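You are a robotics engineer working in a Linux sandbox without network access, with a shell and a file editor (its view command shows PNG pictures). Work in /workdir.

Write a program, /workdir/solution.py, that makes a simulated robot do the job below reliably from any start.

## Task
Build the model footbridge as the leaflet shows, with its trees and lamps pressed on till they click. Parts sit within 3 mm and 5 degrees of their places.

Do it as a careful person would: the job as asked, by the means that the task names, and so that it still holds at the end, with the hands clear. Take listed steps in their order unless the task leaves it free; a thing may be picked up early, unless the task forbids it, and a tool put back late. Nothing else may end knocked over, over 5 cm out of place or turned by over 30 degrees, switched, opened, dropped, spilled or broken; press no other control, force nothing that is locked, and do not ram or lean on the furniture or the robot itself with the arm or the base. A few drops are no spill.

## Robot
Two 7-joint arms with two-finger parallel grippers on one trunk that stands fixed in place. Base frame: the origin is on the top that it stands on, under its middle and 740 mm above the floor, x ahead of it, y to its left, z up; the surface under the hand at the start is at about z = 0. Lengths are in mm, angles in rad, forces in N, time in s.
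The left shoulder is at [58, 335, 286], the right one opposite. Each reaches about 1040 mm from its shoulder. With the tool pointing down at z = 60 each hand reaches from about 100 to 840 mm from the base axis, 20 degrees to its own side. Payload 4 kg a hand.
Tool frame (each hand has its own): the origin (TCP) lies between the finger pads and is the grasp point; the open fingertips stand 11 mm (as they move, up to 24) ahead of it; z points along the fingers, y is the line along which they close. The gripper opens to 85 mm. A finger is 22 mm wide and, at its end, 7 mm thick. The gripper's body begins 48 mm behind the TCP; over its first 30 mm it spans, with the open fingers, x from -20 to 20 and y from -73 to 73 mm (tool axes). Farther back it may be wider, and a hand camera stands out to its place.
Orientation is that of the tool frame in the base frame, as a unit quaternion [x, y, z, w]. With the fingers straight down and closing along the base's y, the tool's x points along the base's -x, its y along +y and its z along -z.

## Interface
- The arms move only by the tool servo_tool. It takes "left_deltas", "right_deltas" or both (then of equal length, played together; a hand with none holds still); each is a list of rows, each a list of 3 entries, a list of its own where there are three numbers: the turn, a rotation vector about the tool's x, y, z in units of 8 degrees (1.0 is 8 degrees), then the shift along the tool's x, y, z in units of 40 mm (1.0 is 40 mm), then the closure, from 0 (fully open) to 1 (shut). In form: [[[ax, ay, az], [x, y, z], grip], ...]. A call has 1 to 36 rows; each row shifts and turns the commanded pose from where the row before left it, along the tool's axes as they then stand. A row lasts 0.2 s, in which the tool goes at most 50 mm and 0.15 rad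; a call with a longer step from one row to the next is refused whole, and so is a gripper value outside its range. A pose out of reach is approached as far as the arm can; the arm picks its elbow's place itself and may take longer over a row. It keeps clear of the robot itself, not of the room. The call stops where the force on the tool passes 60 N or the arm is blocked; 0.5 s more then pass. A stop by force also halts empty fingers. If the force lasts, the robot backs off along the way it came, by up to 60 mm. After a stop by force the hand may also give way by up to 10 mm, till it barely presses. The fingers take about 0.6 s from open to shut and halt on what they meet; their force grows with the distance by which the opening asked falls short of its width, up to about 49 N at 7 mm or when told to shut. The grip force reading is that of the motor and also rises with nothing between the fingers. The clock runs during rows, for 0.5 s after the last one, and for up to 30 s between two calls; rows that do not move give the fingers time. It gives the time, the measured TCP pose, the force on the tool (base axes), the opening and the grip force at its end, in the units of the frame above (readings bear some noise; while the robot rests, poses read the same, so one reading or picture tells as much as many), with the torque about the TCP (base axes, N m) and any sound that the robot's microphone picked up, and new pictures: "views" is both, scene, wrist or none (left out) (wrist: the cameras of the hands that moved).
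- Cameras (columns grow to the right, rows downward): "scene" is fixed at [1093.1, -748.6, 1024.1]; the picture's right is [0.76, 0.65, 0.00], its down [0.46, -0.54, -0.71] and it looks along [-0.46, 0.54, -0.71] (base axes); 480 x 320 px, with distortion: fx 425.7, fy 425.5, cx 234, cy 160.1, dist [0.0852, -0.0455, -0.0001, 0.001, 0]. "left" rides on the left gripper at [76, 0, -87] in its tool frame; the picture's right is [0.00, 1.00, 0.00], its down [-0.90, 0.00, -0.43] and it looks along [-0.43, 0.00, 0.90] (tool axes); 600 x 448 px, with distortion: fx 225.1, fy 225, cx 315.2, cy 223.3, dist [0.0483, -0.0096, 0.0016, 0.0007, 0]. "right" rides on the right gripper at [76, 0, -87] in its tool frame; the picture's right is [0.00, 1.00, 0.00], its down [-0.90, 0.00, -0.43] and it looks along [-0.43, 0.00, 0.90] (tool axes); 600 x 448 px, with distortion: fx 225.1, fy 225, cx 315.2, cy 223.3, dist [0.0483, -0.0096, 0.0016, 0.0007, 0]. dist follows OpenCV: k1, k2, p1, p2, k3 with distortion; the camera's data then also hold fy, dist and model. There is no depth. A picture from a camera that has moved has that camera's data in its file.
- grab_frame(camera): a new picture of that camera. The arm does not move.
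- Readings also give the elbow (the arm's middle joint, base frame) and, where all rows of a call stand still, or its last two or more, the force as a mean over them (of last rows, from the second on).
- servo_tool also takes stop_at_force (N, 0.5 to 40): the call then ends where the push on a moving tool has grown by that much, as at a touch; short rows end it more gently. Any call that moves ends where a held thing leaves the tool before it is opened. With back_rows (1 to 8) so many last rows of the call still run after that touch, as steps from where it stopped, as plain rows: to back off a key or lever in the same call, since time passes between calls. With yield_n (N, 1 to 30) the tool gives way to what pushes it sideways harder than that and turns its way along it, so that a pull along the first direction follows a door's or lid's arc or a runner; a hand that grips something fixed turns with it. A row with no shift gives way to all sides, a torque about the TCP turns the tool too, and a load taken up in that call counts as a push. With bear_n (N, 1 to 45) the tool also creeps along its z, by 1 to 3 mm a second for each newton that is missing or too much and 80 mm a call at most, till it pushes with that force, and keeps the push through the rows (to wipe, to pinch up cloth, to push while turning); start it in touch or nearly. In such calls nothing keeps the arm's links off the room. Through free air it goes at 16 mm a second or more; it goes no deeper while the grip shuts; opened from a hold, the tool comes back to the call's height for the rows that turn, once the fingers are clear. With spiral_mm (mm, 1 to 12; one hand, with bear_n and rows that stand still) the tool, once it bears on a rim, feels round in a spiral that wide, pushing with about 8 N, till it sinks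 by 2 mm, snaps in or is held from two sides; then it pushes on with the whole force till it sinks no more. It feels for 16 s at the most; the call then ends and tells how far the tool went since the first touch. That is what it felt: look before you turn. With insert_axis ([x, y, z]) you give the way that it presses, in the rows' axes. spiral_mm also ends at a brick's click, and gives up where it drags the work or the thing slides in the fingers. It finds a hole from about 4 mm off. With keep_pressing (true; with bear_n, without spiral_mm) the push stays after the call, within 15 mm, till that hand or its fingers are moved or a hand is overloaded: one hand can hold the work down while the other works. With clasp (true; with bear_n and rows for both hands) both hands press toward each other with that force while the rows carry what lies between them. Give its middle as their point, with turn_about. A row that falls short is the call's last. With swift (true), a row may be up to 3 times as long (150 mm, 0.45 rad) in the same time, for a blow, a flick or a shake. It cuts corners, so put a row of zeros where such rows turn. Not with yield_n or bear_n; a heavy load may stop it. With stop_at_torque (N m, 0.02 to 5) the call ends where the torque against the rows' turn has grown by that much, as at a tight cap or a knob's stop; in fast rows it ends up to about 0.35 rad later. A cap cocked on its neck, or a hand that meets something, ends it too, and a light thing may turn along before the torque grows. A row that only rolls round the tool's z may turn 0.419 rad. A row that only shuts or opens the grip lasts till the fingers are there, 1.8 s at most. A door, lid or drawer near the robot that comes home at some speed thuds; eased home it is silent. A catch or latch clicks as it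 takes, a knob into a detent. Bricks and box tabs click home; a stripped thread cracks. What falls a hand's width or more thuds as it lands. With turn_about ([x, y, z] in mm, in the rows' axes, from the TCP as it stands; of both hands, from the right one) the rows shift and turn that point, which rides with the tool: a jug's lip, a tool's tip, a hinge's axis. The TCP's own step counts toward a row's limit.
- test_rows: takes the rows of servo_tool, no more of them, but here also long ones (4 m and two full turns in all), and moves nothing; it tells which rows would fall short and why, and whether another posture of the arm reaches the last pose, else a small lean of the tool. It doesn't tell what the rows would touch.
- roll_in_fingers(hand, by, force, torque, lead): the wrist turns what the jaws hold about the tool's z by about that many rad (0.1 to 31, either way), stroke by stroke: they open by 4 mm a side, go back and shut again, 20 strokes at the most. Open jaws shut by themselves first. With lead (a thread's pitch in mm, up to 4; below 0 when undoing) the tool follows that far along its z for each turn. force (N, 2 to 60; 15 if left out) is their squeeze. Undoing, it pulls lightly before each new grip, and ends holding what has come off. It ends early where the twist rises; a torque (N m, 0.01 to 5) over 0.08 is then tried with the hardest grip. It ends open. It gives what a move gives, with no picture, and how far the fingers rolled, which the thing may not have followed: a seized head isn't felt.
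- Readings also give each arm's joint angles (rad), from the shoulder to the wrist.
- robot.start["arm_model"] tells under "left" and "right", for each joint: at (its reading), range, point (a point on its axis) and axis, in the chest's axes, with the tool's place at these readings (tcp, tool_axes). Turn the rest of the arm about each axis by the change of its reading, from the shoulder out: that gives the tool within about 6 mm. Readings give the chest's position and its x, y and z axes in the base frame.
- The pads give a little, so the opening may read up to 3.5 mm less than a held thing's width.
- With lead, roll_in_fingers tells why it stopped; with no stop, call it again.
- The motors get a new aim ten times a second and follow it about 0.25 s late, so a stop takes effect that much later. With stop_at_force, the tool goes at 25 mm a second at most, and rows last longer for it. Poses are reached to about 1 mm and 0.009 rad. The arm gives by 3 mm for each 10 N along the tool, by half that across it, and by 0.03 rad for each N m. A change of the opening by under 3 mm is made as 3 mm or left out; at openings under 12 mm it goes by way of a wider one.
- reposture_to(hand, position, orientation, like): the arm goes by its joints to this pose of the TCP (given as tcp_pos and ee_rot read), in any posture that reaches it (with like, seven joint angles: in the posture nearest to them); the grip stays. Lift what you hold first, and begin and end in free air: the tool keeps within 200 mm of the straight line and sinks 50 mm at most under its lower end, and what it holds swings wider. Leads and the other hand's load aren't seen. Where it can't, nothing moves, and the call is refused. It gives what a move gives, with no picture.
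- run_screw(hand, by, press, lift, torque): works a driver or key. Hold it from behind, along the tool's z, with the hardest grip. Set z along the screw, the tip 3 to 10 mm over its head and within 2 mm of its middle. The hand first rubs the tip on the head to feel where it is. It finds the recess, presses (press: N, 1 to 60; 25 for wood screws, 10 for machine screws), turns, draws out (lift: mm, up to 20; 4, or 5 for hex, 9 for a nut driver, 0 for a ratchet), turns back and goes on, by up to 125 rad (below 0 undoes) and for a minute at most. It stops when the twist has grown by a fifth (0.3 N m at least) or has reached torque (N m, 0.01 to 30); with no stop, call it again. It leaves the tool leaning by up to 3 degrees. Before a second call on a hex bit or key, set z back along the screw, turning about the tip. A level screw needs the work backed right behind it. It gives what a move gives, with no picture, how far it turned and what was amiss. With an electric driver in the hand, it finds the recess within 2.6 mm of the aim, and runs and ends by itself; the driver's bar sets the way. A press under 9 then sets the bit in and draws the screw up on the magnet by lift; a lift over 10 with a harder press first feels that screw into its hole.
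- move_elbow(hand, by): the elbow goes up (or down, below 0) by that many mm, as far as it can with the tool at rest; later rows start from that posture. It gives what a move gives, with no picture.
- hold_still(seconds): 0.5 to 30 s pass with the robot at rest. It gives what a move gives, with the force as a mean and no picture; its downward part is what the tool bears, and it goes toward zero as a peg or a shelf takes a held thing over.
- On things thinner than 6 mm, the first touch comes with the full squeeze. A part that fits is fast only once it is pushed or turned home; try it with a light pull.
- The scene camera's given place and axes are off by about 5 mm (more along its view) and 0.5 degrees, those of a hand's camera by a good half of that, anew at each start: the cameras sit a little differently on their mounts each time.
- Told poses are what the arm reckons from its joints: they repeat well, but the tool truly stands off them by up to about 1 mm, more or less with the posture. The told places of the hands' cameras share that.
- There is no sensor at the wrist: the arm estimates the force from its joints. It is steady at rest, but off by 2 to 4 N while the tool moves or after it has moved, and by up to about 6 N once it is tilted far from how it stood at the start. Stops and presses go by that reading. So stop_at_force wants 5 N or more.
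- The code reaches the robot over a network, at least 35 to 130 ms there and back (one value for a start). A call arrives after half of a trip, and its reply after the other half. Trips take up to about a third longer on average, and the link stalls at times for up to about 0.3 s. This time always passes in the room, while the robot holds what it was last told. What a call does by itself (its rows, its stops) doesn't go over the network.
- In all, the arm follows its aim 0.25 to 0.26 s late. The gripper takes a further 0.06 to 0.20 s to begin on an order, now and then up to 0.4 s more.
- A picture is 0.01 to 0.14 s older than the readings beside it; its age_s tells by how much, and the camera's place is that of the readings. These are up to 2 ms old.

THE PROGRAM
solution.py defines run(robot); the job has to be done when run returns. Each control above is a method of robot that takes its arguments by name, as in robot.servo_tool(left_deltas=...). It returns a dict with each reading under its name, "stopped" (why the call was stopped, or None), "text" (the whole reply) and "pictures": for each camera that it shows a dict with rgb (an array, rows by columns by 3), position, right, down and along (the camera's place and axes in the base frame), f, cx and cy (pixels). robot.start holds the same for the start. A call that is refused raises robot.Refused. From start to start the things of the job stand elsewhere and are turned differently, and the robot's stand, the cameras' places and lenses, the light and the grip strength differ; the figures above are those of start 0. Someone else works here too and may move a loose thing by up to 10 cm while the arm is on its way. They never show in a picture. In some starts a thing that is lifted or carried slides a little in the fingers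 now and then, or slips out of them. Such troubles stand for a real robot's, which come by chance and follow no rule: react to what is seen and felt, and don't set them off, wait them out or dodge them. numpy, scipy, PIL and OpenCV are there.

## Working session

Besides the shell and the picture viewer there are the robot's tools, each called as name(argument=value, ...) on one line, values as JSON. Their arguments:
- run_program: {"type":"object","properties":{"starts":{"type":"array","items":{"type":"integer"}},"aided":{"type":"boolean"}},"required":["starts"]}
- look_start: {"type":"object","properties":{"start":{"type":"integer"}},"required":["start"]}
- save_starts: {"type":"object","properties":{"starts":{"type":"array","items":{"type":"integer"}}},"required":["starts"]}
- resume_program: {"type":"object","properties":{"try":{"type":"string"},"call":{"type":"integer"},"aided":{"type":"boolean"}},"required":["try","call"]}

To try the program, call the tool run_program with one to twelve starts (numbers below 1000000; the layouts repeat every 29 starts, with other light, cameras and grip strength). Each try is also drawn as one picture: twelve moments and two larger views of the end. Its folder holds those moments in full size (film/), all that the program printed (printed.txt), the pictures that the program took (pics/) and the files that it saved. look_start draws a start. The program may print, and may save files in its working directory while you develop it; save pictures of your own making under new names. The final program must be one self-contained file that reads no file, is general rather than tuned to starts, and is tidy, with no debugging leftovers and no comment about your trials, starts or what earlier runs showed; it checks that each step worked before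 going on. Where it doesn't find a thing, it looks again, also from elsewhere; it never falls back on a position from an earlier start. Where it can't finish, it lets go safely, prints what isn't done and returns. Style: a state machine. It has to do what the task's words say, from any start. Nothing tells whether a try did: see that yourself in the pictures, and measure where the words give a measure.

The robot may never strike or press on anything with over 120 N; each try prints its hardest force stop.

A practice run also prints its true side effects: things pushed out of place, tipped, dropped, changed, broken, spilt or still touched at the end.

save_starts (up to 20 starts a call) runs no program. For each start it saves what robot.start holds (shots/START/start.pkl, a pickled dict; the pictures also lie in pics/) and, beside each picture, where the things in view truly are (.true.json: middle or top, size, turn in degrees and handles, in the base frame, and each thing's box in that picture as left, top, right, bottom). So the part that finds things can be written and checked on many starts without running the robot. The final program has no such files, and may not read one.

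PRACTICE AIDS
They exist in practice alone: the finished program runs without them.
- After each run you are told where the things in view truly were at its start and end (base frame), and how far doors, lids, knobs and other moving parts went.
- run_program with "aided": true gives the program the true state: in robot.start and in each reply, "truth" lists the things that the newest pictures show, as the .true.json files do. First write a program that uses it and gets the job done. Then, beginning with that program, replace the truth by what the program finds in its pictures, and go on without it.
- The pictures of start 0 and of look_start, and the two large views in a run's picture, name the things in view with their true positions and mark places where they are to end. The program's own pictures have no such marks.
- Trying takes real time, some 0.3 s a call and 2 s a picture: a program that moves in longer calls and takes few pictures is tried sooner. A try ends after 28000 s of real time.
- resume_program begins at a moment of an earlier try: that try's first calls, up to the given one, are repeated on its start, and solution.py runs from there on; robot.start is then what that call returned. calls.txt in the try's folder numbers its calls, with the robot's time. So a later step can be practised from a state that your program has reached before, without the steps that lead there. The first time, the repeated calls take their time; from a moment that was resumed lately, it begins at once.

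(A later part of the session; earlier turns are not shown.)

```bash
cd /workdir && cat src/g_job.py
```

```text
# ---------------------------------------------------------------- the job

# Stops of a hand's tour over its half of the bench: along the baseboard, away from the robot, height, camera side.
TOUR = ((40, 10, 120, 180), (330, -10, 175, 180), (430, 50, 175, -90), (310, 50, 175, -90), (200, 50, 175, -90),
        (60, 0, 120, -90), (70, 0, 120, 0), (150, -20, 175, 0), (340, 130, 175, 0))
MOST_SETBACKS, MOST_BUMPS, MOST_TOURS = 14, 4, 7


class State(Enum):
    LOCATE = auto()
    SURVEY = auto()
    STEADY = auto()
    CHOOSE = auto()
    FREE = auto()
    APPROACH = auto()
    GRASP = auto()
    CARRY = auto()
    ALIGN = auto()
    SEAT = auto()
    PRESS = auto()
    RELEASE = auto()
    CHECK = auto()
    SET_ASIDE = auto()
    SEARCH = auto()
    RESURVEY = auto()
    INSPECT = auto()
    TRUE_UP = auto()
    FINISH = auto()
    DONE = auto()


class Builder:
    """The state machine. Each state is a method that does its work and gives the next state."""

    def __init__(self, robot):
        self.robot, self.world = robot, World()
        self.arms = [Arm(robot, hand) for hand in ("right", "left")]
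        self.planner = Planner(self.world, self.arms)
        self.transfer = None
        self.setbacks = self.tours = self.inspections = 0

    def run(self):
        state = State.LOCATE
        while state is not State.DONE:
            state = getattr(self, state.name.lower())()

    # -------------------------------------------- helpers

    def setback(self, reason, state):
        """Goes on with a state after something has failed, unless too much has."""
        print("Setback:", reason)
        self.setbacks += 1
        return state if self.setbacks < MOST_SETBACKS and len(self.world.bumps) < MOST_BUMPS else State.FINISH

    def lost(self, reason):
        self.world.forget(self.transfer.part)
        return self.setback(f"the {self.transfer.part.kind.name} {reason}", State.SEARCH)

    def has_slipped_out(self):
        job = self.transfer
        job.part.pose = job.arm.tool @ job.held
        if job.arm.width > max(job.grasp.width - 8, 2.5):
            return False
        job.arm.grip(job.release)
        self.world.levels = [*self.world.levels[:4], GROUND]
        return True

    def drive(self, arm, end, opening, transfer=None, any_posture=False):
        """Takes the first route to a pose that the robot expects to manage; tells whether the hand got there."""
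        paths = self.planner.routes(arm, None if any_posture else arm.joints, arm.aim, end, transfer, 400)
        path = next(filter(arm.can_run, itertools.islice(paths, 30 if any_posture else 4)), None)
        arrived = bool(path) and arm.move(path, opening, rest=3)
        if path and arm.has_bumped:
            self.world.bumps.append(arm.tool[:3, 3])
        return arrived

    def park(self, arm):
        """Brings an empty hand home; only high over everything is its arm set right by the joints."""
        if apart(arm.tool, arm.home)[0] > 20 and not self.drive(arm, arm.home, OPEN):
            self.drive(arm, arm.home, OPEN, any_posture=True) or self.drive(arm, at_height(arm.aim, 300), OPEN, any_posture=True)
        if arm.tool[2, 3] > 290 and np.abs(arm.joints - arm.home_joints).max() > 0.35:
            arm.take_home_posture()
        return apart(arm.tool, arm.home)[0] <= 20

    def travel(self, arm, end, opening=None, transfer=None):
        """Brings a hand to a pose over everything that is in the way, with the other hand parked."""
        if not all(self.park(other) for other in self.arms if other is not arm):
            return False
        if self.drive(arm, end, opening, transfer):
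            return True
        if arm.has_bumped:
            return False
        if transfer is None and self.park(arm) and self.drive(arm, end, opening):
            return True
        return self.planner.patience == BOLD and self.drive(arm, end, opening, transfer, any_posture=True)

    def withdraw(self):
        """Opens the fingers round the part, and takes the hand back the way it came."""
        job = self.transfer
        job.arm.grip(job.release)
        job.arm.steer(job.arm.aim @ shift(0, 0, -job.grasp.standoff), step=12)

    def try_again(self, reason):
        """Lifts a part that didn't go home; after three tries it is gripped anew."""
        job = self.transfer
        job.tries += 1
        job.arm.steer(shift(0, 0, job.depth + 14 - job.offset(self.world)[1]) @ job.arm.aim, step=4)
        return self.setback(f"the {job.part.kind.name} {reason}", State.ALIGN if job.tries < 3 else State.SET_ASIDE)

    def nearest_arms(self, point):
        return sorted(self.arms, key=lambda arm: np.linalg.norm(arm.chain.shoulder - point))

    def look_at(self, arm, point, side, distance):
        """A list of the view of a point, which is empty if the hand can't get there."""
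        pose = self.planner.viewpoint(arm, point, side, distance)
        return [arm.view()] if pose is not None and self.travel(arm, pose, OPEN) else []

    def pinch(self, point, width, way):
        """Closes a hand across the baseboard with its fingertips at a point of it, draws that along a vector and lets go.

        Gives a list of the view from there afterward, which is empty if no hand can get there.
        """
        world, hand = self.world, gripper_shape(width + 16, True)
        for arm, side in itertools.product(self.nearest_arms(carry(world.baseboard, point)), (0, 180)):
            over = tool_pose(point + (fingertip(width) + 30) * Z, side)
            if (gap(hand, shift(0, 0, -30) @ world.baseboard @ over, world.things(), 3) > 2
                    and self.travel(arm, world.baseboard @ over, width + 16) and world.track_baseboard([arm.view()])):
                arm.steer(world.baseboard @ over)
                if not arm.feel(-30 * Z, 7, 4):
                    arm.grip(width - 3)
                    start = arm.tool
                    arm.feel(way, 12, 3)
                    arm.grip(width + 16)
                    world.move_baseboard(shift((arm.tool - start)[:3, 3]) @ world.baseboard)
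                arm.steer(shift(0, 0, 90) @ arm.aim)
                return [arm.view()]
        return []

    def drag(self, arm, tool, way):
        """Presses the shut fingers on a low part and draws it along a vector; tells whether they met it."""
        if not self.travel(arm, shift(0, 0, 20) @ tool, 0):
            arm.grip(OPEN)
            return False
        has_met = arm.feel(-34 * Z, 6, 2)
        if has_met:
            arm.bear(8, sweep(arm.aim, shift(way) @ arm.aim, step=3))
        arm.steer(shift(0, 0, 40) @ arm.aim)
        arm.grip(OPEN)
        return has_met

    def tour(self, arm):
        """Views of an arm's half of the bench; each further tour stops at other points."""
        bench, stray = facing_robot(self.world.baseboard), min(self.tours, 3) * np.array([25, 25, 0, 20])
        stops = TOUR + self.world.random.uniform(-1, 1, np.shape(TOUR)) * stray
        return [view for along, away, distance, side in stops
                for view in self.look_at(arm, carry(bench, (along * arm.side, -away, 0)),
                                         heading(-bench[:3, 1]) + side * arm.side, distance)]

    # -------------------------------------------- states that look

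    def locate(self):
        """Finds the baseboard roughly, from where the hands stand and with the fixed camera."""
        scene = self.robot.grab_frame(camera="scene")["pictures"]["scene"]
        views = [arm.view() for arm in self.arms] + [View(scene, Mount(scene))]
        self.world.baseboard = find_flat(BASEBOARD, views, self.world.random, GROUND - 14)
        for arm in self.arms[::-1]:
            arm.take_home_posture()
        return State.SURVEY if self.world.baseboard is not None else self.setback("no baseboard in sight", State.LOCATE)

    def survey(self):
        """Each hand tours its half of the bench; its views set its camera right and show where the things are."""
        world, views = self.world, []
        for arm in self.arms:
            seen = self.tour(arm)
            if len(seen) < 4 or not world.calibrate(seen):
                self.tours += 1
                return self.setback("the baseboard isn't where it seemed", State.LOCATE)
            views += seen
        self.tours += 1
        if not world.find_bench(views):
            return self.setback("the bench wasn't made out", State.SURVEY)
        self.planner.fence_in()
        world.find_missing(views)
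        return State.STEADY if len(world.parts) == len(world.places) else State.RESURVEY

    def search(self):
        """Looks from all sides at the points where parts were lost."""
        world, views = self.world, []
        while world.traces:
            point = world.traces.pop()
            views += [view for side in (180, 90, 0, -90) for view in self.look_at(self.nearest_arms(point)[0], point, side, 150)]
        world.review(views)
        world.find_missing(views)
        return State.CHOOSE

    def resurvey(self):
        """Tours the whole bench again."""
        world = self.world
        if self.tours >= MOST_TOURS:
            return State.FINISH
        views = [view for arm in self.arms for view in self.tour(arm)]
        self.tours += 1
        if not (world.track_baseboard(views) or world.refind_baseboard(views)):
            return self.setback("the baseboard is lost", State.RESURVEY)
        world.review(views)
        world.find_missing(views)
        world.traces.clear()
        return State.STEADY

    def inspect(self):
        """Looks the finished model over; a part that has left its place is put back."""
        world, views = self.world, []
        self.inspections += 1
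        for end in (1, -1):
            point = carry(world.baseboard, (125 * end, 0, 60))
            views += [view for side in (-90, 0, 90) for view in self.look_at(
                self.nearest_arms(point)[0], point, heading(end * world.baseboard[:3, 0]) + side, 110)]
        if not (world.track_baseboard(views) or world.refind_baseboard(views)):
            return self.setback("the baseboard is lost", State.RESURVEY)
        views = world.anchored(views)
        if world.sway(views) > 2 and self.inspections < 3:
            return State.TRUE_UP
        for part in world.built()[::-1]:
            support = world.refit(part, views, 2, 1.5)
            if support is None or part.place.has_clicked or any(place.part for place in world.borne_by(part.place)):
                continue
            if support < 0.25:
                world.forget(part)
            elif not world.sits_in(part, part.place):
                world.take_out(part)
        return State.CHOOSE if world.open_places() and self.inspections < 4 else State.FINISH

    # -------------------------------------------- states that set the model right

    def steady(self):
        """Draws a baseboard that hangs over the project board's rim back onto it, by the pegs of a pier."""
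        world = self.world
        for end in (1, -1):
            way = world.way_onto_board()
            views = self.pinch((105 * end, 0, 2.5), 40, way) if way is not None else []
            if views and not (world.track_baseboard(views, (10, 6, 4, 3, 2, 2)) or world.refind_baseboard(views)):
                return self.setback("the baseboard is lost", State.RESURVEY)
        return State.CHOOSE

    def true_up(self):
        """Stands leaning trusses upright, by closing the fingers on the middle cross beam where it belongs."""
        self.pinch((0, 0, 118), 58, 0 * Z)
        return State.INSPECT

    # -------------------------------------------- states that move a part

    def choose(self):
        world, places = self.world, self.world.open_places()
        if world.traces:
            return State.SEARCH
        if not places:
            return State.INSPECT
        self.transfer = self.planner.next_transfer(places, QUICK) or self.planner.next_transfer(places, PATIENT)
        if self.transfer is None and all(self.park(arm) for arm in self.arms):
            self.transfer = self.planner.next_transfer(places, BOLD)
        return State.APPROACH if self.transfer else State.FREE

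    def free(self):
        """Parts that can't be taken are looked for anew; every other time, a neighbour goes aside or one is dragged."""
        world, planner, kind = self.world, self.planner, self.world.open_places()[0].kind
        parts, planner.patience = world.loose(kind), PATIENT
        if self.setbacks % 2:
            self.transfer = next(filter(None, map(planner.making_way, parts)), None)
            if self.transfer:
                return self.setback(f"the {kind.name} is hemmed in", State.APPROACH)
            any(self.drag(*plan) for plan in map(planner.dragging, parts) if plan)
        for part in parts:
            world.forget(part)
        return self.setback(f"no {kind.name} is to be had", State.SEARCH if parts else State.RESURVEY)

    def approach(self):
        """Brings the open hand before the part, and measures it from there."""
        world, job = self.world, self.transfer
        arm, part = job.arm, job.part
        if not self.travel(arm, job.before(), max(job.opening, 60)):
            self.planner.shun(arm, part.pose @ inverse(job.held))
            return self.setback(f"the {part.kind.name} wasn't reached", State.CHOOSE)
        views, screens = [arm.view()], world.screens(part)
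        starts = [shift(aside * arm.tool[:3, 1]) @ part.pose for aside in (0, -2, 2)]
        fits = [settle(part.kind, views, start, [TABLE_TOP, BOARD_TOP, GROUND], screens) for start in starts]
        pose = best_borne_out(views, part.kind.shape, fits, screens)
        if edge_support(views, part.kind.shape, pose, screens)[0] < 0.38:
            return self.lost("isn't where it was")
        distance, angle = part.kind.mismatch(pose, part.pose)
        part.pose = pose
        world.review(views, part)
        if world.traces or distance > 5 or angle > 8:
            return self.setback("things have moved", State.CHOOSE)
        return State.GRASP

    def grasp(self):
        """Moves in on the part, grips it, looks how it sits, and lifts it."""
        job = self.transfer
        arm, part, shape, screens = job.arm, job.part, job.part.kind.shape, self.world.screens(job.part)
        tool, job.origin = part.pose @ inverse(job.held), part.pose
        arm.steer(job.before(), job.opening)
        if arm.feel((tool - arm.aim)[:3, 3], 8, 4) and apart(arm.tool, tool)[0] > 2.5:
            arm.steer(job.before(), step=12)
            self.planner.shun(arm, tool)
            return self.lost("was not free to be taken")
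        arm.move([], job.grasp.width + 3.5, rest=1)
        arm.grip(0)
        view = arm.view()
        job.held = fit_hold(view, shape, inverse(arm.tool) @ part.pose, screens)
        if abs(arm.width - job.grasp.width) > 4.5 or hold_support(view, shape, job.held, screens) < 0.3:
            self.withdraw()
            self.planner.shun(arm, tool)
            return self.lost("was missed")
        job.marks = Marks(view, shape, job.held, screens)
        arm.move(sweep(arm.aim, shift(0, 0, 21) @ arm.aim, step=5))
        return self.lost("slipped out") if self.has_slipped_out() else State.CARRY

    def carry(self):
        job = self.transfer
        arrived = self.travel(job.arm, job.hover(self.world), transfer=job)
        if self.has_slipped_out():
            return self.lost("slipped out")
        if not arrived:
            self.planner.shun(job.arm, job.hover(self.world, -job.depth))
            return self.setback("the way was blocked", State.SET_ASIDE)
        return State.ALIGN

    def align(self):
        """Measures the held part and its place in one picture, and brings the one over the other."""
        world, job = self.world, self.transfer
        arm, part, view, screens = job.arm, job.part, job.arm.view(), world.screens(job.part)
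        job.held, has_slid = job.marks.follow(view, job.held, screens, world.random)
        if self.has_slipped_out():
            return self.lost("slipped out")
        if job.place and hold_support(view, part.kind.shape, job.held, screens) < 0.3:
            return self.setback(f"the {part.kind.name} can't be made out in the hand", State.SET_ASIDE)
        if job.place and not world.track_baseboard([view]):
            arm.steer(shift(0, 0, 90) @ arm.aim)
            part.pose = arm.tool @ job.held
            found = world.refind_baseboard([arm.view()])
            return self.setback("the baseboard has moved", State.CARRY if found else State.SET_ASIDE)
        for holder in dict(job.place.holds if job.place else ()):
            world.refit(holder.part, [view], (0.4, 0.02, 0.2), (0.1, 0.4, 0.05))
        if has_slid:
            grasp = Grasp(part.kind, job.held, job.grasp.width, 0, True)
            fits = not job.place or self.planner.visit(arm, part, job.goal(world), grasp, RELEASES)
            return self.setback(f"the {part.kind.name} slid in the fingers", State.CARRY if fits else State.SET_ASIDE)
        arm.steer(job.hover(world, 3))
        return State.SEAT

    def seat(self):
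        """Lowers the part till it bears; on a rim it is lifted and tried again, then with a feel for the hole."""
        world, job = self.world, self.transfer
        arm, rim = job.arm, job.depth - 3.5
        arm.sounds = ""
        arm.feel(-(job.depth + 12) * Z, 7, 1.5)
        if self.has_slipped_out():
            return self.lost("slipped out")
        if not job.place:
            return State.RELEASE
        if job.offset(world)[1] > rim and job.tries > 0:
            arm.bear(10, spiral_mm=2 + job.tries)
        height = job.offset(world)[1]
        if job.place.needs_click and (height < 3.3 or arm.heard_click):
            return State.PRESS
        if not job.place.needs_click and height < rim:
            if height > 1.8:
                arm.feel(-(height + 8) * Z, 18, 1.0)
            if job.offset(world)[1] < 1.8 or job.tries > 0:
                return State.RELEASE
        return self.try_again("stood on a rim")

    def press(self):
        """Presses a tree or a lamp on, harder each time, till it clicks or gives way in the fingers."""
        job = self.transfer
        arm, start = job.arm, job.arm.tool
        for force in (20, 30, 40, 45):
            if arm.heard_click or apart(arm.tool, start)[0] > 4:
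                break
            if force < 45:
                arm.feel(-(4 + 0.45 * force) * Z, force, 1.0)
            else:
                arm.bear(force)
        job.place.has_clicked = arm.heard_click
        return State.RELEASE if job.place.has_clicked else self.try_again("didn't click")

    def release(self):
        job = self.transfer
        job.part.pose = job.arm.tool @ job.held
        self.withdraw()
        job.arm.grip(max(job.release, 60))
        return State.CHECK

    def check(self):
        """Looks whether the part stays where it was let go; one that is to carry others is measured from two sides."""
        world, job = self.world, self.transfer
        arm, part, place, views = job.arm, job.part, job.place, [job.arm.view()]
        if place and not world.track_baseboard(views):
            world.refind_baseboard(views)
        part.pose = job.goal(world)
        if place and world.borne_by(place):
            side = attitude(arm.tool)[1]
            for swing in sorted((-90, 90), key=lambda swing: abs(arm.joints[6] - np.radians(swing))):
                views += world.anchored(self.look_at(arm, part.middle, side + swing, 90)) if len(views) < 2 else []
            for holder in dict(place.holds):
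                world.refit(holder.part, views, (0.4, 0.1, 0.3), (0.6, 0.5, 0.2))
        support = world.refit(part, views, (2, 1, 2), (1.5, 1.5, 0.7)) or 0
        if not (place and place.has_clicked):
            if support < 0.35:
                return self.lost("didn't stay")
            if place and not world.sits_in(part, place):
                return self.setback(f"the {part.kind.name} isn't home", State.CHOOSE)
        if place:
            world.build_in(part, place)
            self.setbacks = 0
        return State.CHOOSE

    def set_aside(self):
        """Puts the held part down, so that it can be gripped anew."""
        job = self.transfer
        job.part.pose = job.arm.tool @ job.held
        aside = self.planner.putting_down(job)
        if aside:
            self.transfer = aside
            return State.CARRY
        job.arm.feel(-400 * Z, 7, 4)
        job.place, job.end = None, job.arm.tool @ job.held
        return State.RELEASE

    def finish(self):
        """Sets down what a hand still holds, takes both hands away, and tells how far the job got."""
        for arm in self.arms:
            if arm.opening == 0:
                arm.feel(-400 * Z, 7, 4)
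                self.withdraw()
            self.park(arm)
        undone = [place.kind.name for place in self.world.places if not place.is_done]
        print("Not in place: " + ", ".join(undone) if undone else "The footbridge is built.")
        return State.DONE


def run(robot):
    Builder(robot).run()
```

```bash
cd /workdir && cat src/d_find.py
```

```text
# ---------------------------------------------------------------- finding things

def spins(angles, axis=Z):
    """Turns about an axis, as an array of poses."""
    poses = np.tile(np.eye(4), (len(angles), 1, 1))
    poses[:, :3, :3] = Rotation.from_rotvec(np.outer(angles, axis)).as_matrix()
    return poses


def first_guesses(kind, rests, seeds, votes, levels, random, count=4000):
    """Poses at rest on one of the levels, each with a point of its surface over a seed."""
    shape = kind.shape
    _, cells, crowd = np.unique(np.round(seeds / (0.3 * shape.radius)), axis=0, return_inverse=True, return_counts=True)
    chance = votes ** 2 / crowd[cells.ravel()]
    seeds = random.choice(seeds, count, p=chance / chance.sum())
    rests = np.array([shift(-kind.lowest(rest) * Z) @ rest for rest in rests])
    poses = spins(random.uniform(0, 2 * np.pi, count)) @ random.choice(rests, count)
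    anchors = np.einsum("nij,nj->ni", poses[:, :3, :3], random.choice(kind.look.skin[0], count))
    poses[:, :2, 3] = (seeds - anchors)[:, :2]
    poses[:, 2, 3] += random.choice(levels, count)
    return poses


def jiggled(kind, poses, step, random, tumbling):
    """Poses shifted and turned at random by about a step; tumbling, some also tilt, rise or sink."""
    count, shape = len(poses), kind.shape
    moves = random.normal(size=(count, 6)) * step * random.lognormal(-0.3, 0.6, (count, 1))
    moves[:, [0, 1, 5]] *= tumbling * (random.random((count, 1)) < 0.5)
    moved = poses.copy()
    moved[:, :3, :3] = Rotation.from_rotvec(moves[:, :3] * 1.6 / shape.radius).as_matrix() @ poses[:, :3, :3]
    moved[:, :3, 3] += (poses - moved)[:, :3, :3] @ shape.middle + moves[:, 3:]
    moved[:, 2, 3] -= np.minimum((moved[:, 2, :3] @ shape.corners.T).min(1) + moved[:, 2, 3], 0)
    return moved


def climb(kind, palette, poses, random, step, wanted, tumbling=False):
    """Lets the better poses climb to the colours that suit them, and gives the best distinct ones."""
    scores = palette.scores(poses)
    for kept, tries, share in ((200, 12, 1), (120, 16, 0.7), (70, 24, 0.5), (40, 30, 0.35), (30, 40, 0.25),
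                               (24, 40, 0.17), (24, 40, 0.1)):
        best = np.argsort(-scores)[:kept]
        poses, scores = poses[best], scores[best]
        tried = jiggled(kind, np.repeat(poses, tries, 0), step * share, random, tumbling)
        results = palette.scores(tried).reshape(-1, tries)
        better = np.flatnonzero(results.max(1) > scores)
        poses[better] = tried[better * tries + results.argmax(1)[better]]
        scores[better] = results.max(1)[better]
    distinct = []
    for pose in poses[np.argsort(-scores)]:
        if all(distance > 0.8 * step or angle > 20 for distance, angle in (kind.mismatch(pose, d) for d in distinct)):
            distinct.append(pose)
    return distinct[:wanted]


def level_prior(kind, pose, mm=4.0):
    """A thing that lies flat may shift and turn, but not tilt or rise."""
    degrees = np.degrees(1.5 * mm / kind.shape.radius)
    return Prior(pose, np.array([0.01, 0.01, degrees]), np.array([mm, mm, 0.02]), about=kind.shape.middle)


def find_flat(kind, views, random, level, expected=None, blanks=None):
    """Finds one of the big things, which lie flat on a known level: anywhere, or around an expected pose."""
    palette = Palette(views, kind.look, blanks)
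    if expected is None:
        seeds, votes = palette.seeds(level + 25, random)
        if len(seeds) == 0:
            return None
        poses = first_guesses(kind, kind.rests, seeds, votes, [level], random, 12000)
    else:
        poses = shift(expected[:3, 3]) @ spins(random.uniform(-0.35, 0.35, 12000)) @ frame(expected[:3, :3])
        poses[:, :2, 3] += random.uniform(-150, 150, (len(poses), 2))
        poses[:, 2, 3] = level - kind.lowest(np.eye(4))
    pose = climb(kind, palette, poses, random, 25, 1)[0]
    total, shown = palette.sums(pose[None])
    return pose if total[0] > 0.25 * shown[0] > 0 else None


def fit_along(kind, views, pose, axis, screens):
    """Fits a big flat thing whose place along one of its axes is known only roughly."""
    starts = [pose @ shift(along * axis) for along in range(-36, 37, 12)]
    fits = [fit(views, kind.shape, start, level_prior(kind, start), (8, 5, 3, 2), screens) for start in starts]
    return best_borne_out(views, kind.shape, fits, screens)


def resting(kind, pose, levels):
    """The poses close to this one in which a thing rests flat on one of the levels."""
    middle, corners = kind.shape.middle, kind.shape.corners
    for rest in kind.rests:
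        up = pose[:3, :3] @ rest[2, :3]
        if kind.is_round and abs(rest[2, 2]) < 0.5:
            up = rest[2, 2] * pose[:3, 2] + np.sqrt(1 - rest[2, 2] ** 2) * unit(Z - pose[2, 2] * pose[:3, 2])
        flat = shift(carry(pose, middle)) @ aligning(up, Z) @ frame(pose[:3, :3]) @ shift(-middle)
        flat = shift(min((level - kind.lowest(flat) for level in levels), key=abs) * Z) @ flat
        if np.linalg.norm(carry(flat, corners) - carry(pose, corners), axis=1).max() < 4.5:
            yield flat


def settle(kind, views, pose, levels, screens):
    """Fits a pose to the edges. A thing that may rest flat is taken to, unless it fits clearly better leaning."""
    shape, spreads = kind.shape, np.array([3, 3, 3 if len(views) > 1 else 0.25])
    free = fit(views, shape, pose, Prior(pose, 4, spreads, about=shape.middle), (4, 3, 2), screens)
    fits = [(fit(views, shape, free, Prior(free, 3, 0.7 * spreads, about=shape.middle), (2, 2), screens), -0.15)]
    fits += [(fit(views, shape, flat, level_prior(kind, flat, 2), reaches, screens), 0)
             for start, reaches in ((pose, (4, 3, 2, 2)), (free, (2, 2))) for flat in resting(kind, start, levels)]
    return max(fits, key=lambda fitted: edge_support(views, shape, fitted[0], screens)[0] + fitted[1])[0]


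def nearest_views(views, point, screens, count=6):
    seeing = [view for view in views if view.sees(point[None])[0]]
    return sorted(seeing, key=lambda view: np.linalg.norm(view.eye - point) + 200 * (not view.sees(point[None], screens)[0]))[:count]


class Sighting:
    """A fitted pose of a part, and how well its colours and its edges bear it out."""

    def __init__(self, kind, palette, pose, levels, screens, obstacles):
        views = nearest_views(palette.views, carry(pose, kind.shape.middle), screens)
        self.pose = settle(kind, views, pose, levels, screens)
        self.support, length = edge_support(views, kind.shape, self.pose, screens)
        (total,), (shown,) = palette.sums(self.pose[None])
        self.colour = total / max(shown, 1e-6)
        self.merit = np.sqrt(max(total + 0.1 * shown, 0)) * max(self.support - 0.2, 0) * np.sqrt(length)
        self.is_sound = (self.support > 0.33 and self.colour > min(0.05, 1.2 - 2 * self.support) and length > 4 * kind.shape.radius
                         and overlap(kind.shape, self.pose, obstacles) < max(4.8, 50 * (self.support - 0.45)))


def find_part(kind, views, random, levels, screens, obstacles, blanks):
    """The best sighting of a part of this kind, or None; screens may hide it, and obstacles leave it no room.

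    A quick search is followed by a thorough one, and then by quick ones away from whatever misled those.
    """
    palette = Palette(views, kind.shape, blanks)
    seeds, votes = palette.seeds(max(levels) + np.ptp(kind.shape.corners[:, 2]), random)
    leaning = [blend(kind.rests[0], rest, share) for rest in kind.rests[1:] for share in np.arange(0.1, 1.7, 0.1)]
    quick = [(kind.rests[:1], levels, 4, False), (kind.rests[1:], levels, 2, False), (kind.rests, levels, 3, True)]
    thorough = [([rest], [level], 2, False) for rest in kind.rests for level in set(levels)]
    thorough += [(leaning[first:first + 4], levels, 2, True) for first in range(0, len(leaning), 4)]
    sightings = []
    for searches in (quick, thorough, quick, quick):
        if len(seeds) == 0:
            break
        guesses = [pose for rests, heights, wanted, tumbling in searches
                   for pose in climb(kind, palette, first_guesses(kind, rests, seeds, votes, heights, random), random,
                                     4 + 0.1 * kind.shape.radius, wanted, tumbling)]
        scores = palette.scores(np.array(guesses))
        if scores.max() <= 0:
            break
        guesses, fresh = [pose for pose, score in zip(guesses, scores) if score > 0.3 * scores.max()], []
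        for _ in range(3):
            fresh += [Sighting(kind, palette, pose, levels, screens, obstacles) for pose in guesses]
            best = max(fresh, key=lambda seen: seen.merit * (0.3 + seen.is_sound))
            if best.is_sound and best.support > 0.55:
                return best
            guesses = jiggled(kind, np.tile(best.pose, (4, 1, 1)), 3, random, True)
        if sightings:
            tried = cKDTree([carry(seen.pose, kind.shape.middle)[:2] for seen in fresh])
            untried = tried.query(seeds[:, :2])[0] > kind.shape.radius
            seeds, votes = seeds[untried], votes[untried]
        sightings += fresh
    return max((seen for seen in sightings if seen.is_sound), key=lambda seen: seen.merit, default=None)


def table_extent(views, board):
    """The rectangle, in the project board's axes, in which the pictures show the table."""
    masks = [cv2.erode(np.uint8(view.evidence["table"] > 60), np.ones((9, 9)))[::4, ::4] for view in views]
    points = [view.on_level(np.argwhere(mask)[:, ::-1] * 4, TABLE_TOP) for view, mask in zip(views, masks)]
    low, high = np.percentile(carry(inverse(board), np.vstack(points + [board[:3, 3]])), [0.2, 99.8], axis=0)
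    return min(low[0], -410), max(high[0], 410), min(low[1], -170), max(high[1], 170)


def facing_robot(pose):
    """Of a flat thing's two like poses, the one whose y points toward the robot."""
    return pose if pose[:2, 1] @ pose[:2, 3] < 0 else pose @ turn(Z, 180)


def fit_hold(view, shape, held, screens, freedom=1):
    """The pose of a held part in the tool frame, as a picture shows it; freedom scales its play in the pads."""
    pose, pads = view.tool @ held, carry(inverse(held), (0, 0, 10))
    prior = Prior(pose, np.array([0.7, 0.4 * freedom, 0.7]), np.array([0.7 * freedom, 0.8, 0.4 * freedom]), view.tool, pads)
    return inverse(view.tool) @ fit([view], shape, pose, prior, (4, 3, 2, 2), screens)


def hold_support(view, shape, held, screens):
    """How well a picture bears out a held part."""
    support, length = edge_support([view], shape, view.tool @ held, screens)
    return support * min(length / shape.radius, 1)


class Marks:
    """The edges of a held part just where its hand's camera shows them, each weighted by how well it tells of a slide."""

    def __init__(self, view, shape, held, screens):
        self.shape, pose = shape, view.tool @ held
        points, pixels, normals = visible_edges(view, shape, pose, screens)
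        shown = borne_out(view, pixels, normals) > 0.2
        points, pixels, self.normals = points[shown], pixels[shown], normals[shown]
        pull = np.einsum("ni,nij->nj", self.normals, view.gradient(carry(pose, points))) @ pose[:3, :3]
        self.points = points + pull * (match_edges(view, pixels, self.normals, 2)[0] / np.sum(pull ** 2, 1))[:, None]
        self.along = unit(np.cross(pull, points - carry(inverse(pose), view.eye)))
        self.weights = np.minimum(np.linalg.norm(pull @ held[[0, 2], :3].T, axis=1), 0.4) ** 2
        self.weights /= self.weights.sum() + 0.1

    def outline(self, _eye):
        return self.points, self.along

    def pixels(self, view, holds):
        poses = view.tool @ holds
        placed = np.einsum("nij,kj->nki", poses[:, :3, :3], self.points) + poses[:, None, :3, 3]
        return view.project(placed.reshape(-1, 3))[0].reshape(len(poses), -1, 2)

    def match(self, view, held):
        return borne_out(view, self.pixels(view, held[None])[0], self.normals) @ self.weights

    def follow(self, view, held, screens, random, count=5000):
        """The part's pose in the tool frame as a later picture shows it, and whether it has slid there."""
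        slides = spins(random.normal(0, 0.2, count) * random.random(count), Y)
        slides[:, :3, 3] = (random.normal(0, (3, 1, 5), (count, 3)) - 2 * view.tool[2, :3]) * [1, 0, 1]
        pixels = self.pixels(view, slides @ held)
        inner, outer = (sample(view.tone, pixels + side * self.normals) for side in (-1.3, 1.3))
        scores = sharpness(np.linalg.norm(outer - inner, axis=2) / 3, (inner + outer)[..., 0] / 2) @ self.weights
        best = max((fit_hold(view, self, slide @ held, screens, 5) for slide in slides[np.argsort(-scores)[:12]]),
                   key=lambda pose: self.match(view, pose))
        self.debug = self.match(view, best), self.match(view, held), best  #DEV
        has_slid = self.match(view, best) > self.match(view, held) + 0.18
        return fit_hold(view, self.shape, best if has_slid else held, screens), has_slid


class Part:
    """A part that has been seen. Once it is built in, it has a place and its pose follows the baseboard."""

    def __init__(self, kind, pose):
        self.kind, self.pose, self.place = kind, pose, None

    @property
    def middle(self):
        return carry(self.pose, self.kind.shape.middle)


class World:
    """What is known of the things on the table.

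    Traces are the points at which parts were lost from sight, and bumps those at which a travelling hand met something.
    """

    def __init__(self):
        self.random = np.random.default_rng(0)
        self.baseboard = self.board = self.leaflet = self.extent = None
        self.steps = leaflet_steps()
        self.places = [place for step in self.steps for place in step]
        self.parts, self.traces, self.bumps = [], [], []
        self.levels = [TABLE_TOP, BOARD_TOP, BOARD_TOP, BOARD_TOP]

    def screens(self, *without):
        """The things that stand up from the table and may hide others."""
        things = [(part.kind.shape, part.pose) for part in self.parts if part not in without]
        return things + ([] if self.leaflet is None else [(LEAFLET.shape, self.leaflet)])

    def things(self, *without):
        return self.screens(*without) + [(ROBOT, np.eye(4))]

    def floors(self):
        flat = (BOARD.shape, self.board), (BASEBOARD.shape, self.baseboard), (TABLE, np.eye(4))
        return [(shape, pose) for shape, pose in flat if pose is not None]

    def obstacles(self, *without):
        return self.things(*without) + self.floors()

    def blanks(self, views):
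        """For each view, the pixels in which no further part can be: off the table, or on known things."""
        table = self.board @ shift(0, 0, TABLE_TOP - BOARD_TOP)
        known = self.things() + [(LABEL, self.board)]
        return [view.outside(table, *self.extent) | view.covered(known, 2) for view in views]

    def is_on_table(self, point):
        x, y, _ = carry(inverse(self.board), point)
        return self.extent[0] + 40 < x < self.extent[1] - 40 and self.extent[2] + 40 < y < self.extent[3] - 40

    def loose(self, kind=None):
        return [part for part in self.parts if part.place is None and kind in (None, part.kind)]

    def built(self):
        return [place.part for place in self.places if place.part]

    def missing(self, kind):
        return sum(place.kind is kind for place in self.places) - sum(part.kind is kind for part in self.parts)

    def open_places(self):
        """The empty places of the leaflet's first step that isn't finished."""
        return next(filter(None, ([place for place in step if place.part is None] for step in self.steps)), [])

    def foreseen(self, kind):
        """The world as it will be when the turn comes to a kind of part."""
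        earlier = list(itertools.takewhile(lambda place: place.kind is not kind, self.places))
        world = copy.copy(self)
        world.parts = [Part(place.kind, self.baseboard @ place.pose) for place in earlier]
        world.parts += [part for part in self.parts if all(part.kind is not place.kind for place in earlier)]
        return world

    def borne_by(self, place):
        return [other for other in self.places if place in dict(other.holds)]

    def target(self, place):
        """The pose that a part takes in a place, given where the parts that carry it truly stand."""
        if not place.holds:
            return self.baseboard @ place.pose
        planned = np.array([point for _, point in place.holds]) * [1, 1, 0]
        actual = np.array([carry(inverse(self.baseboard) @ holder.part.pose @ inverse(holder.pose), point)
                           for holder, point in place.holds]) * [1, 1, 0]
        actual -= np.clip(actual - planned, -place.play, place.play)
        spin = turn(Z, heading(actual[1] - actual[0]) - heading(planned[1] - planned[0]))
        return self.baseboard @ shift(actual.mean(0)) @ spin @ shift(-planned.mean(0)) @ place.pose

    def sits_in(self, part, place):
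        distance, angle = part.kind.mismatch(part.pose, self.baseboard @ place.pose)
        return distance < 2.8 and angle < 4.7

    def way_onto_board(self):
        """The shift that brings an overhanging baseboard onto the project board, as far as there is room; or None."""
        corners = carry(inverse(self.board) @ self.baseboard, BASEBOARD.shape.corners)
        beyond = np.clip(corners, (-400, -160, -50), (400, 160, 50)) - corners
        way = self.board[:3, :3] @ np.clip(beyond.max(0) + beyond.min(0), -32, 32)
        ways = [share * way + aside * self.board[:3, 0] for share in (1, 0.8, 0.6) for aside in (0, -10, 10, -20, 20)]
        rooms = [gap(BASEBOARD.shape, shift(way) @ self.baseboard, self.things(), 3) for way in ways]
        return ways[np.argmax(rooms)] if np.linalg.norm(way) > 8 and max(rooms) > 0 else None

    def sway(self, views):
        """How far leaning trusses carry the cross beams to one side."""
        asides = []
        for beam in [part for part in self.built() if part.kind is BEAM]:
            starts, screens = [shift(aside * self.baseboard[:3, 1]) @ beam.pose for aside in (0, -3, 3)], self.screens(beam)
            fits = [fit(views, BEAM.shape, start, Prior(start, 1, 1), (3, 2, 2), screens) for start in starts]
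            asides.append((inverse(self.baseboard) @ best_borne_out(views, BEAM.shape, fits, screens))[1, 3])
        return abs(np.median(asides))

    def build_in(self, part, place):
        part.pose = min((part.pose @ twin for twin in part.kind.twins),
                        key=lambda pose: apart(pose, self.baseboard @ place.pose)[1])
        part.place, place.part = place, part

    def take_out(self, part):
        if part.place:
            part.place.part = part.place = None

    def forget(self, part):
        self.take_out(part)
        self.parts.remove(part)
        self.traces.append(part.middle * [1, 1, 0] + BOARD_TOP * Z)

    def move_baseboard(self, pose):
        for part in self.built():
            part.pose = pose @ inverse(self.baseboard) @ part.pose
        self.baseboard = pose

    def fit_baseboard(self, views, reaches=(5, 3, 2, 2)):
        """The baseboard's pose as these views show it, or None if it isn't about where it was."""
        level = shift(*self.baseboard[:2, 3], GROUND) @ turn(Z, heading(self.baseboard[:3, 0]))
        prior, screens = Prior(level, np.array([0.3, 0.3, 1]), np.array([2, 2, 0.8])), self.screens()
        pose = fit(views, BASEBOARD.shape, self.baseboard, prior, reaches, screens)
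        return pose if edge_support(views, BASEBOARD.shape, pose, screens)[0] > 0.42 else None

    def track_baseboard(self, views, reaches=(5, 3, 2, 2)):
        pose = self.fit_baseboard(views, reaches)
        if pose is not None:
            self.move_baseboard(pose)
        return pose is not None

    def refind_baseboard(self, views):
        """Searches the views for a baseboard that has been moved."""
        before, pose = self.baseboard, find_flat(BASEBOARD, views, self.random, GROUND - 14)
        if pose is not None:
            self.move_baseboard(min((pose @ twin for twin in BASEBOARD.twins), key=lambda pose: apart(pose, before)[1]))
            if self.track_baseboard(views, (10, 6, 4, 3, 2, 2)):
                return True
        self.move_baseboard(before)
        return False

    def anchored(self, views):
        """Those views that show the baseboard, each put right for what its arm stood off the told pose."""
        fitted = [(view, pose) for view in views for pose in [self.fit_baseboard([view])] if pose is not None]
        for view, pose in fitted:
            view.told, view.tool = (self.baseboard @ inverse(pose) @ told for told in (view.told, view.tool))
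        return [view for view, _ in fitted]

    def refit(self, part, views, degrees, mm):
        """Fits a part anew near its known pose; gives how well the views bear it out, or None if they hardly show it."""
        shape, screens = part.kind.shape, self.screens(part)
        reaches = (3, 2, 2) if np.max(mm) < 1 else (5, 3, 2, 2)
        prior = Prior(part.pose, np.array(degrees), np.array(mm), self.baseboard, shape.middle)
        pose = fit(views, shape, part.pose, prior, reaches, screens)
        support, length = edge_support(views, shape, pose, screens)
        if length < 2.5 * shape.radius:
            return None
        if support > 0.35:
            part.pose = pose
        return support

    def review(self, views, *without):
        """Forgets the loose parts that these views show to be gone."""
        for part in self.loose():
            near = [view for view in views if np.linalg.norm(view.eye - part.middle) < 330]
            shape, screens = part.kind.shape, self.screens(part)
            if near and part not in without:
                pose = fit(near, shape, part.pose, Prior(part.pose, 1, 1.5, about=shape.middle), (3, 2), screens)
                support, length = edge_support(near, shape, pose, screens)
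                if length > 4 * shape.radius and support < 0.25:
                    self.forget(part)

    def calibrate(self, views):
        """Finds how a hand's camera sits, and which way round the baseboard lies, from its views of the baseboard."""
        mount, trials = views[0].mount, []
        for twin in BASEBOARD.twins:
            mount.error, pose = np.eye(4), self.baseboard @ twin
            pose = fit(views, BASEBOARD.shape, pose, level_prior(BASEBOARD, pose), (10, 6, 4, 3, 2, 2), calibrate=True)
            trials.append((edge_support(views, BASEBOARD.shape, pose)[0], pose, mount.error))
        support, self.baseboard, mount.error = max(trials, key=lambda trial: trial[0])
        return support > 0.5

    def find_bench(self, views):
        """Finds the project board, the leaflet and the table's rim."""
        hiding = [(BASEBOARD.shape, self.baseboard)]
        blanks = [view.covered(hiding, 2) for view in views]
        board = find_flat(BOARD, views, self.random, TABLE_TOP, facing_robot(self.baseboard) @ shift(0, -70, 0), blanks)
        if board is None:
            return False
        self.board = fit_along(BOARD, views, board, X, hiding)
        self.extent = table_extent(views, self.board)
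        leaflet = find_flat(LEAFLET, views, self.random, TABLE_TOP, self.board @ shift(0, 190, 0) @ turn(Z, -90), blanks)
        if leaflet is not None:
            self.leaflet = fit_along(LEAFLET, views, leaflet, Y, hiding)
        return leaflet is not None

    def find_missing(self, views):
        """Searches the views for every part whose place isn't known, the bigger ones first."""
        for kind in (DECK, TRUSS, PIER, STAIR, TREE, BEAM, LAMP):
            while views and self.missing(kind):
                seen = find_part(kind, views, self.random, self.levels, self.screens(), self.obstacles(), self.blanks(views))
                if seen is None:
                    break
                self.parts.append(Part(kind, seen.pose))
                self.parts[-1].seen = seen  #DEV
```

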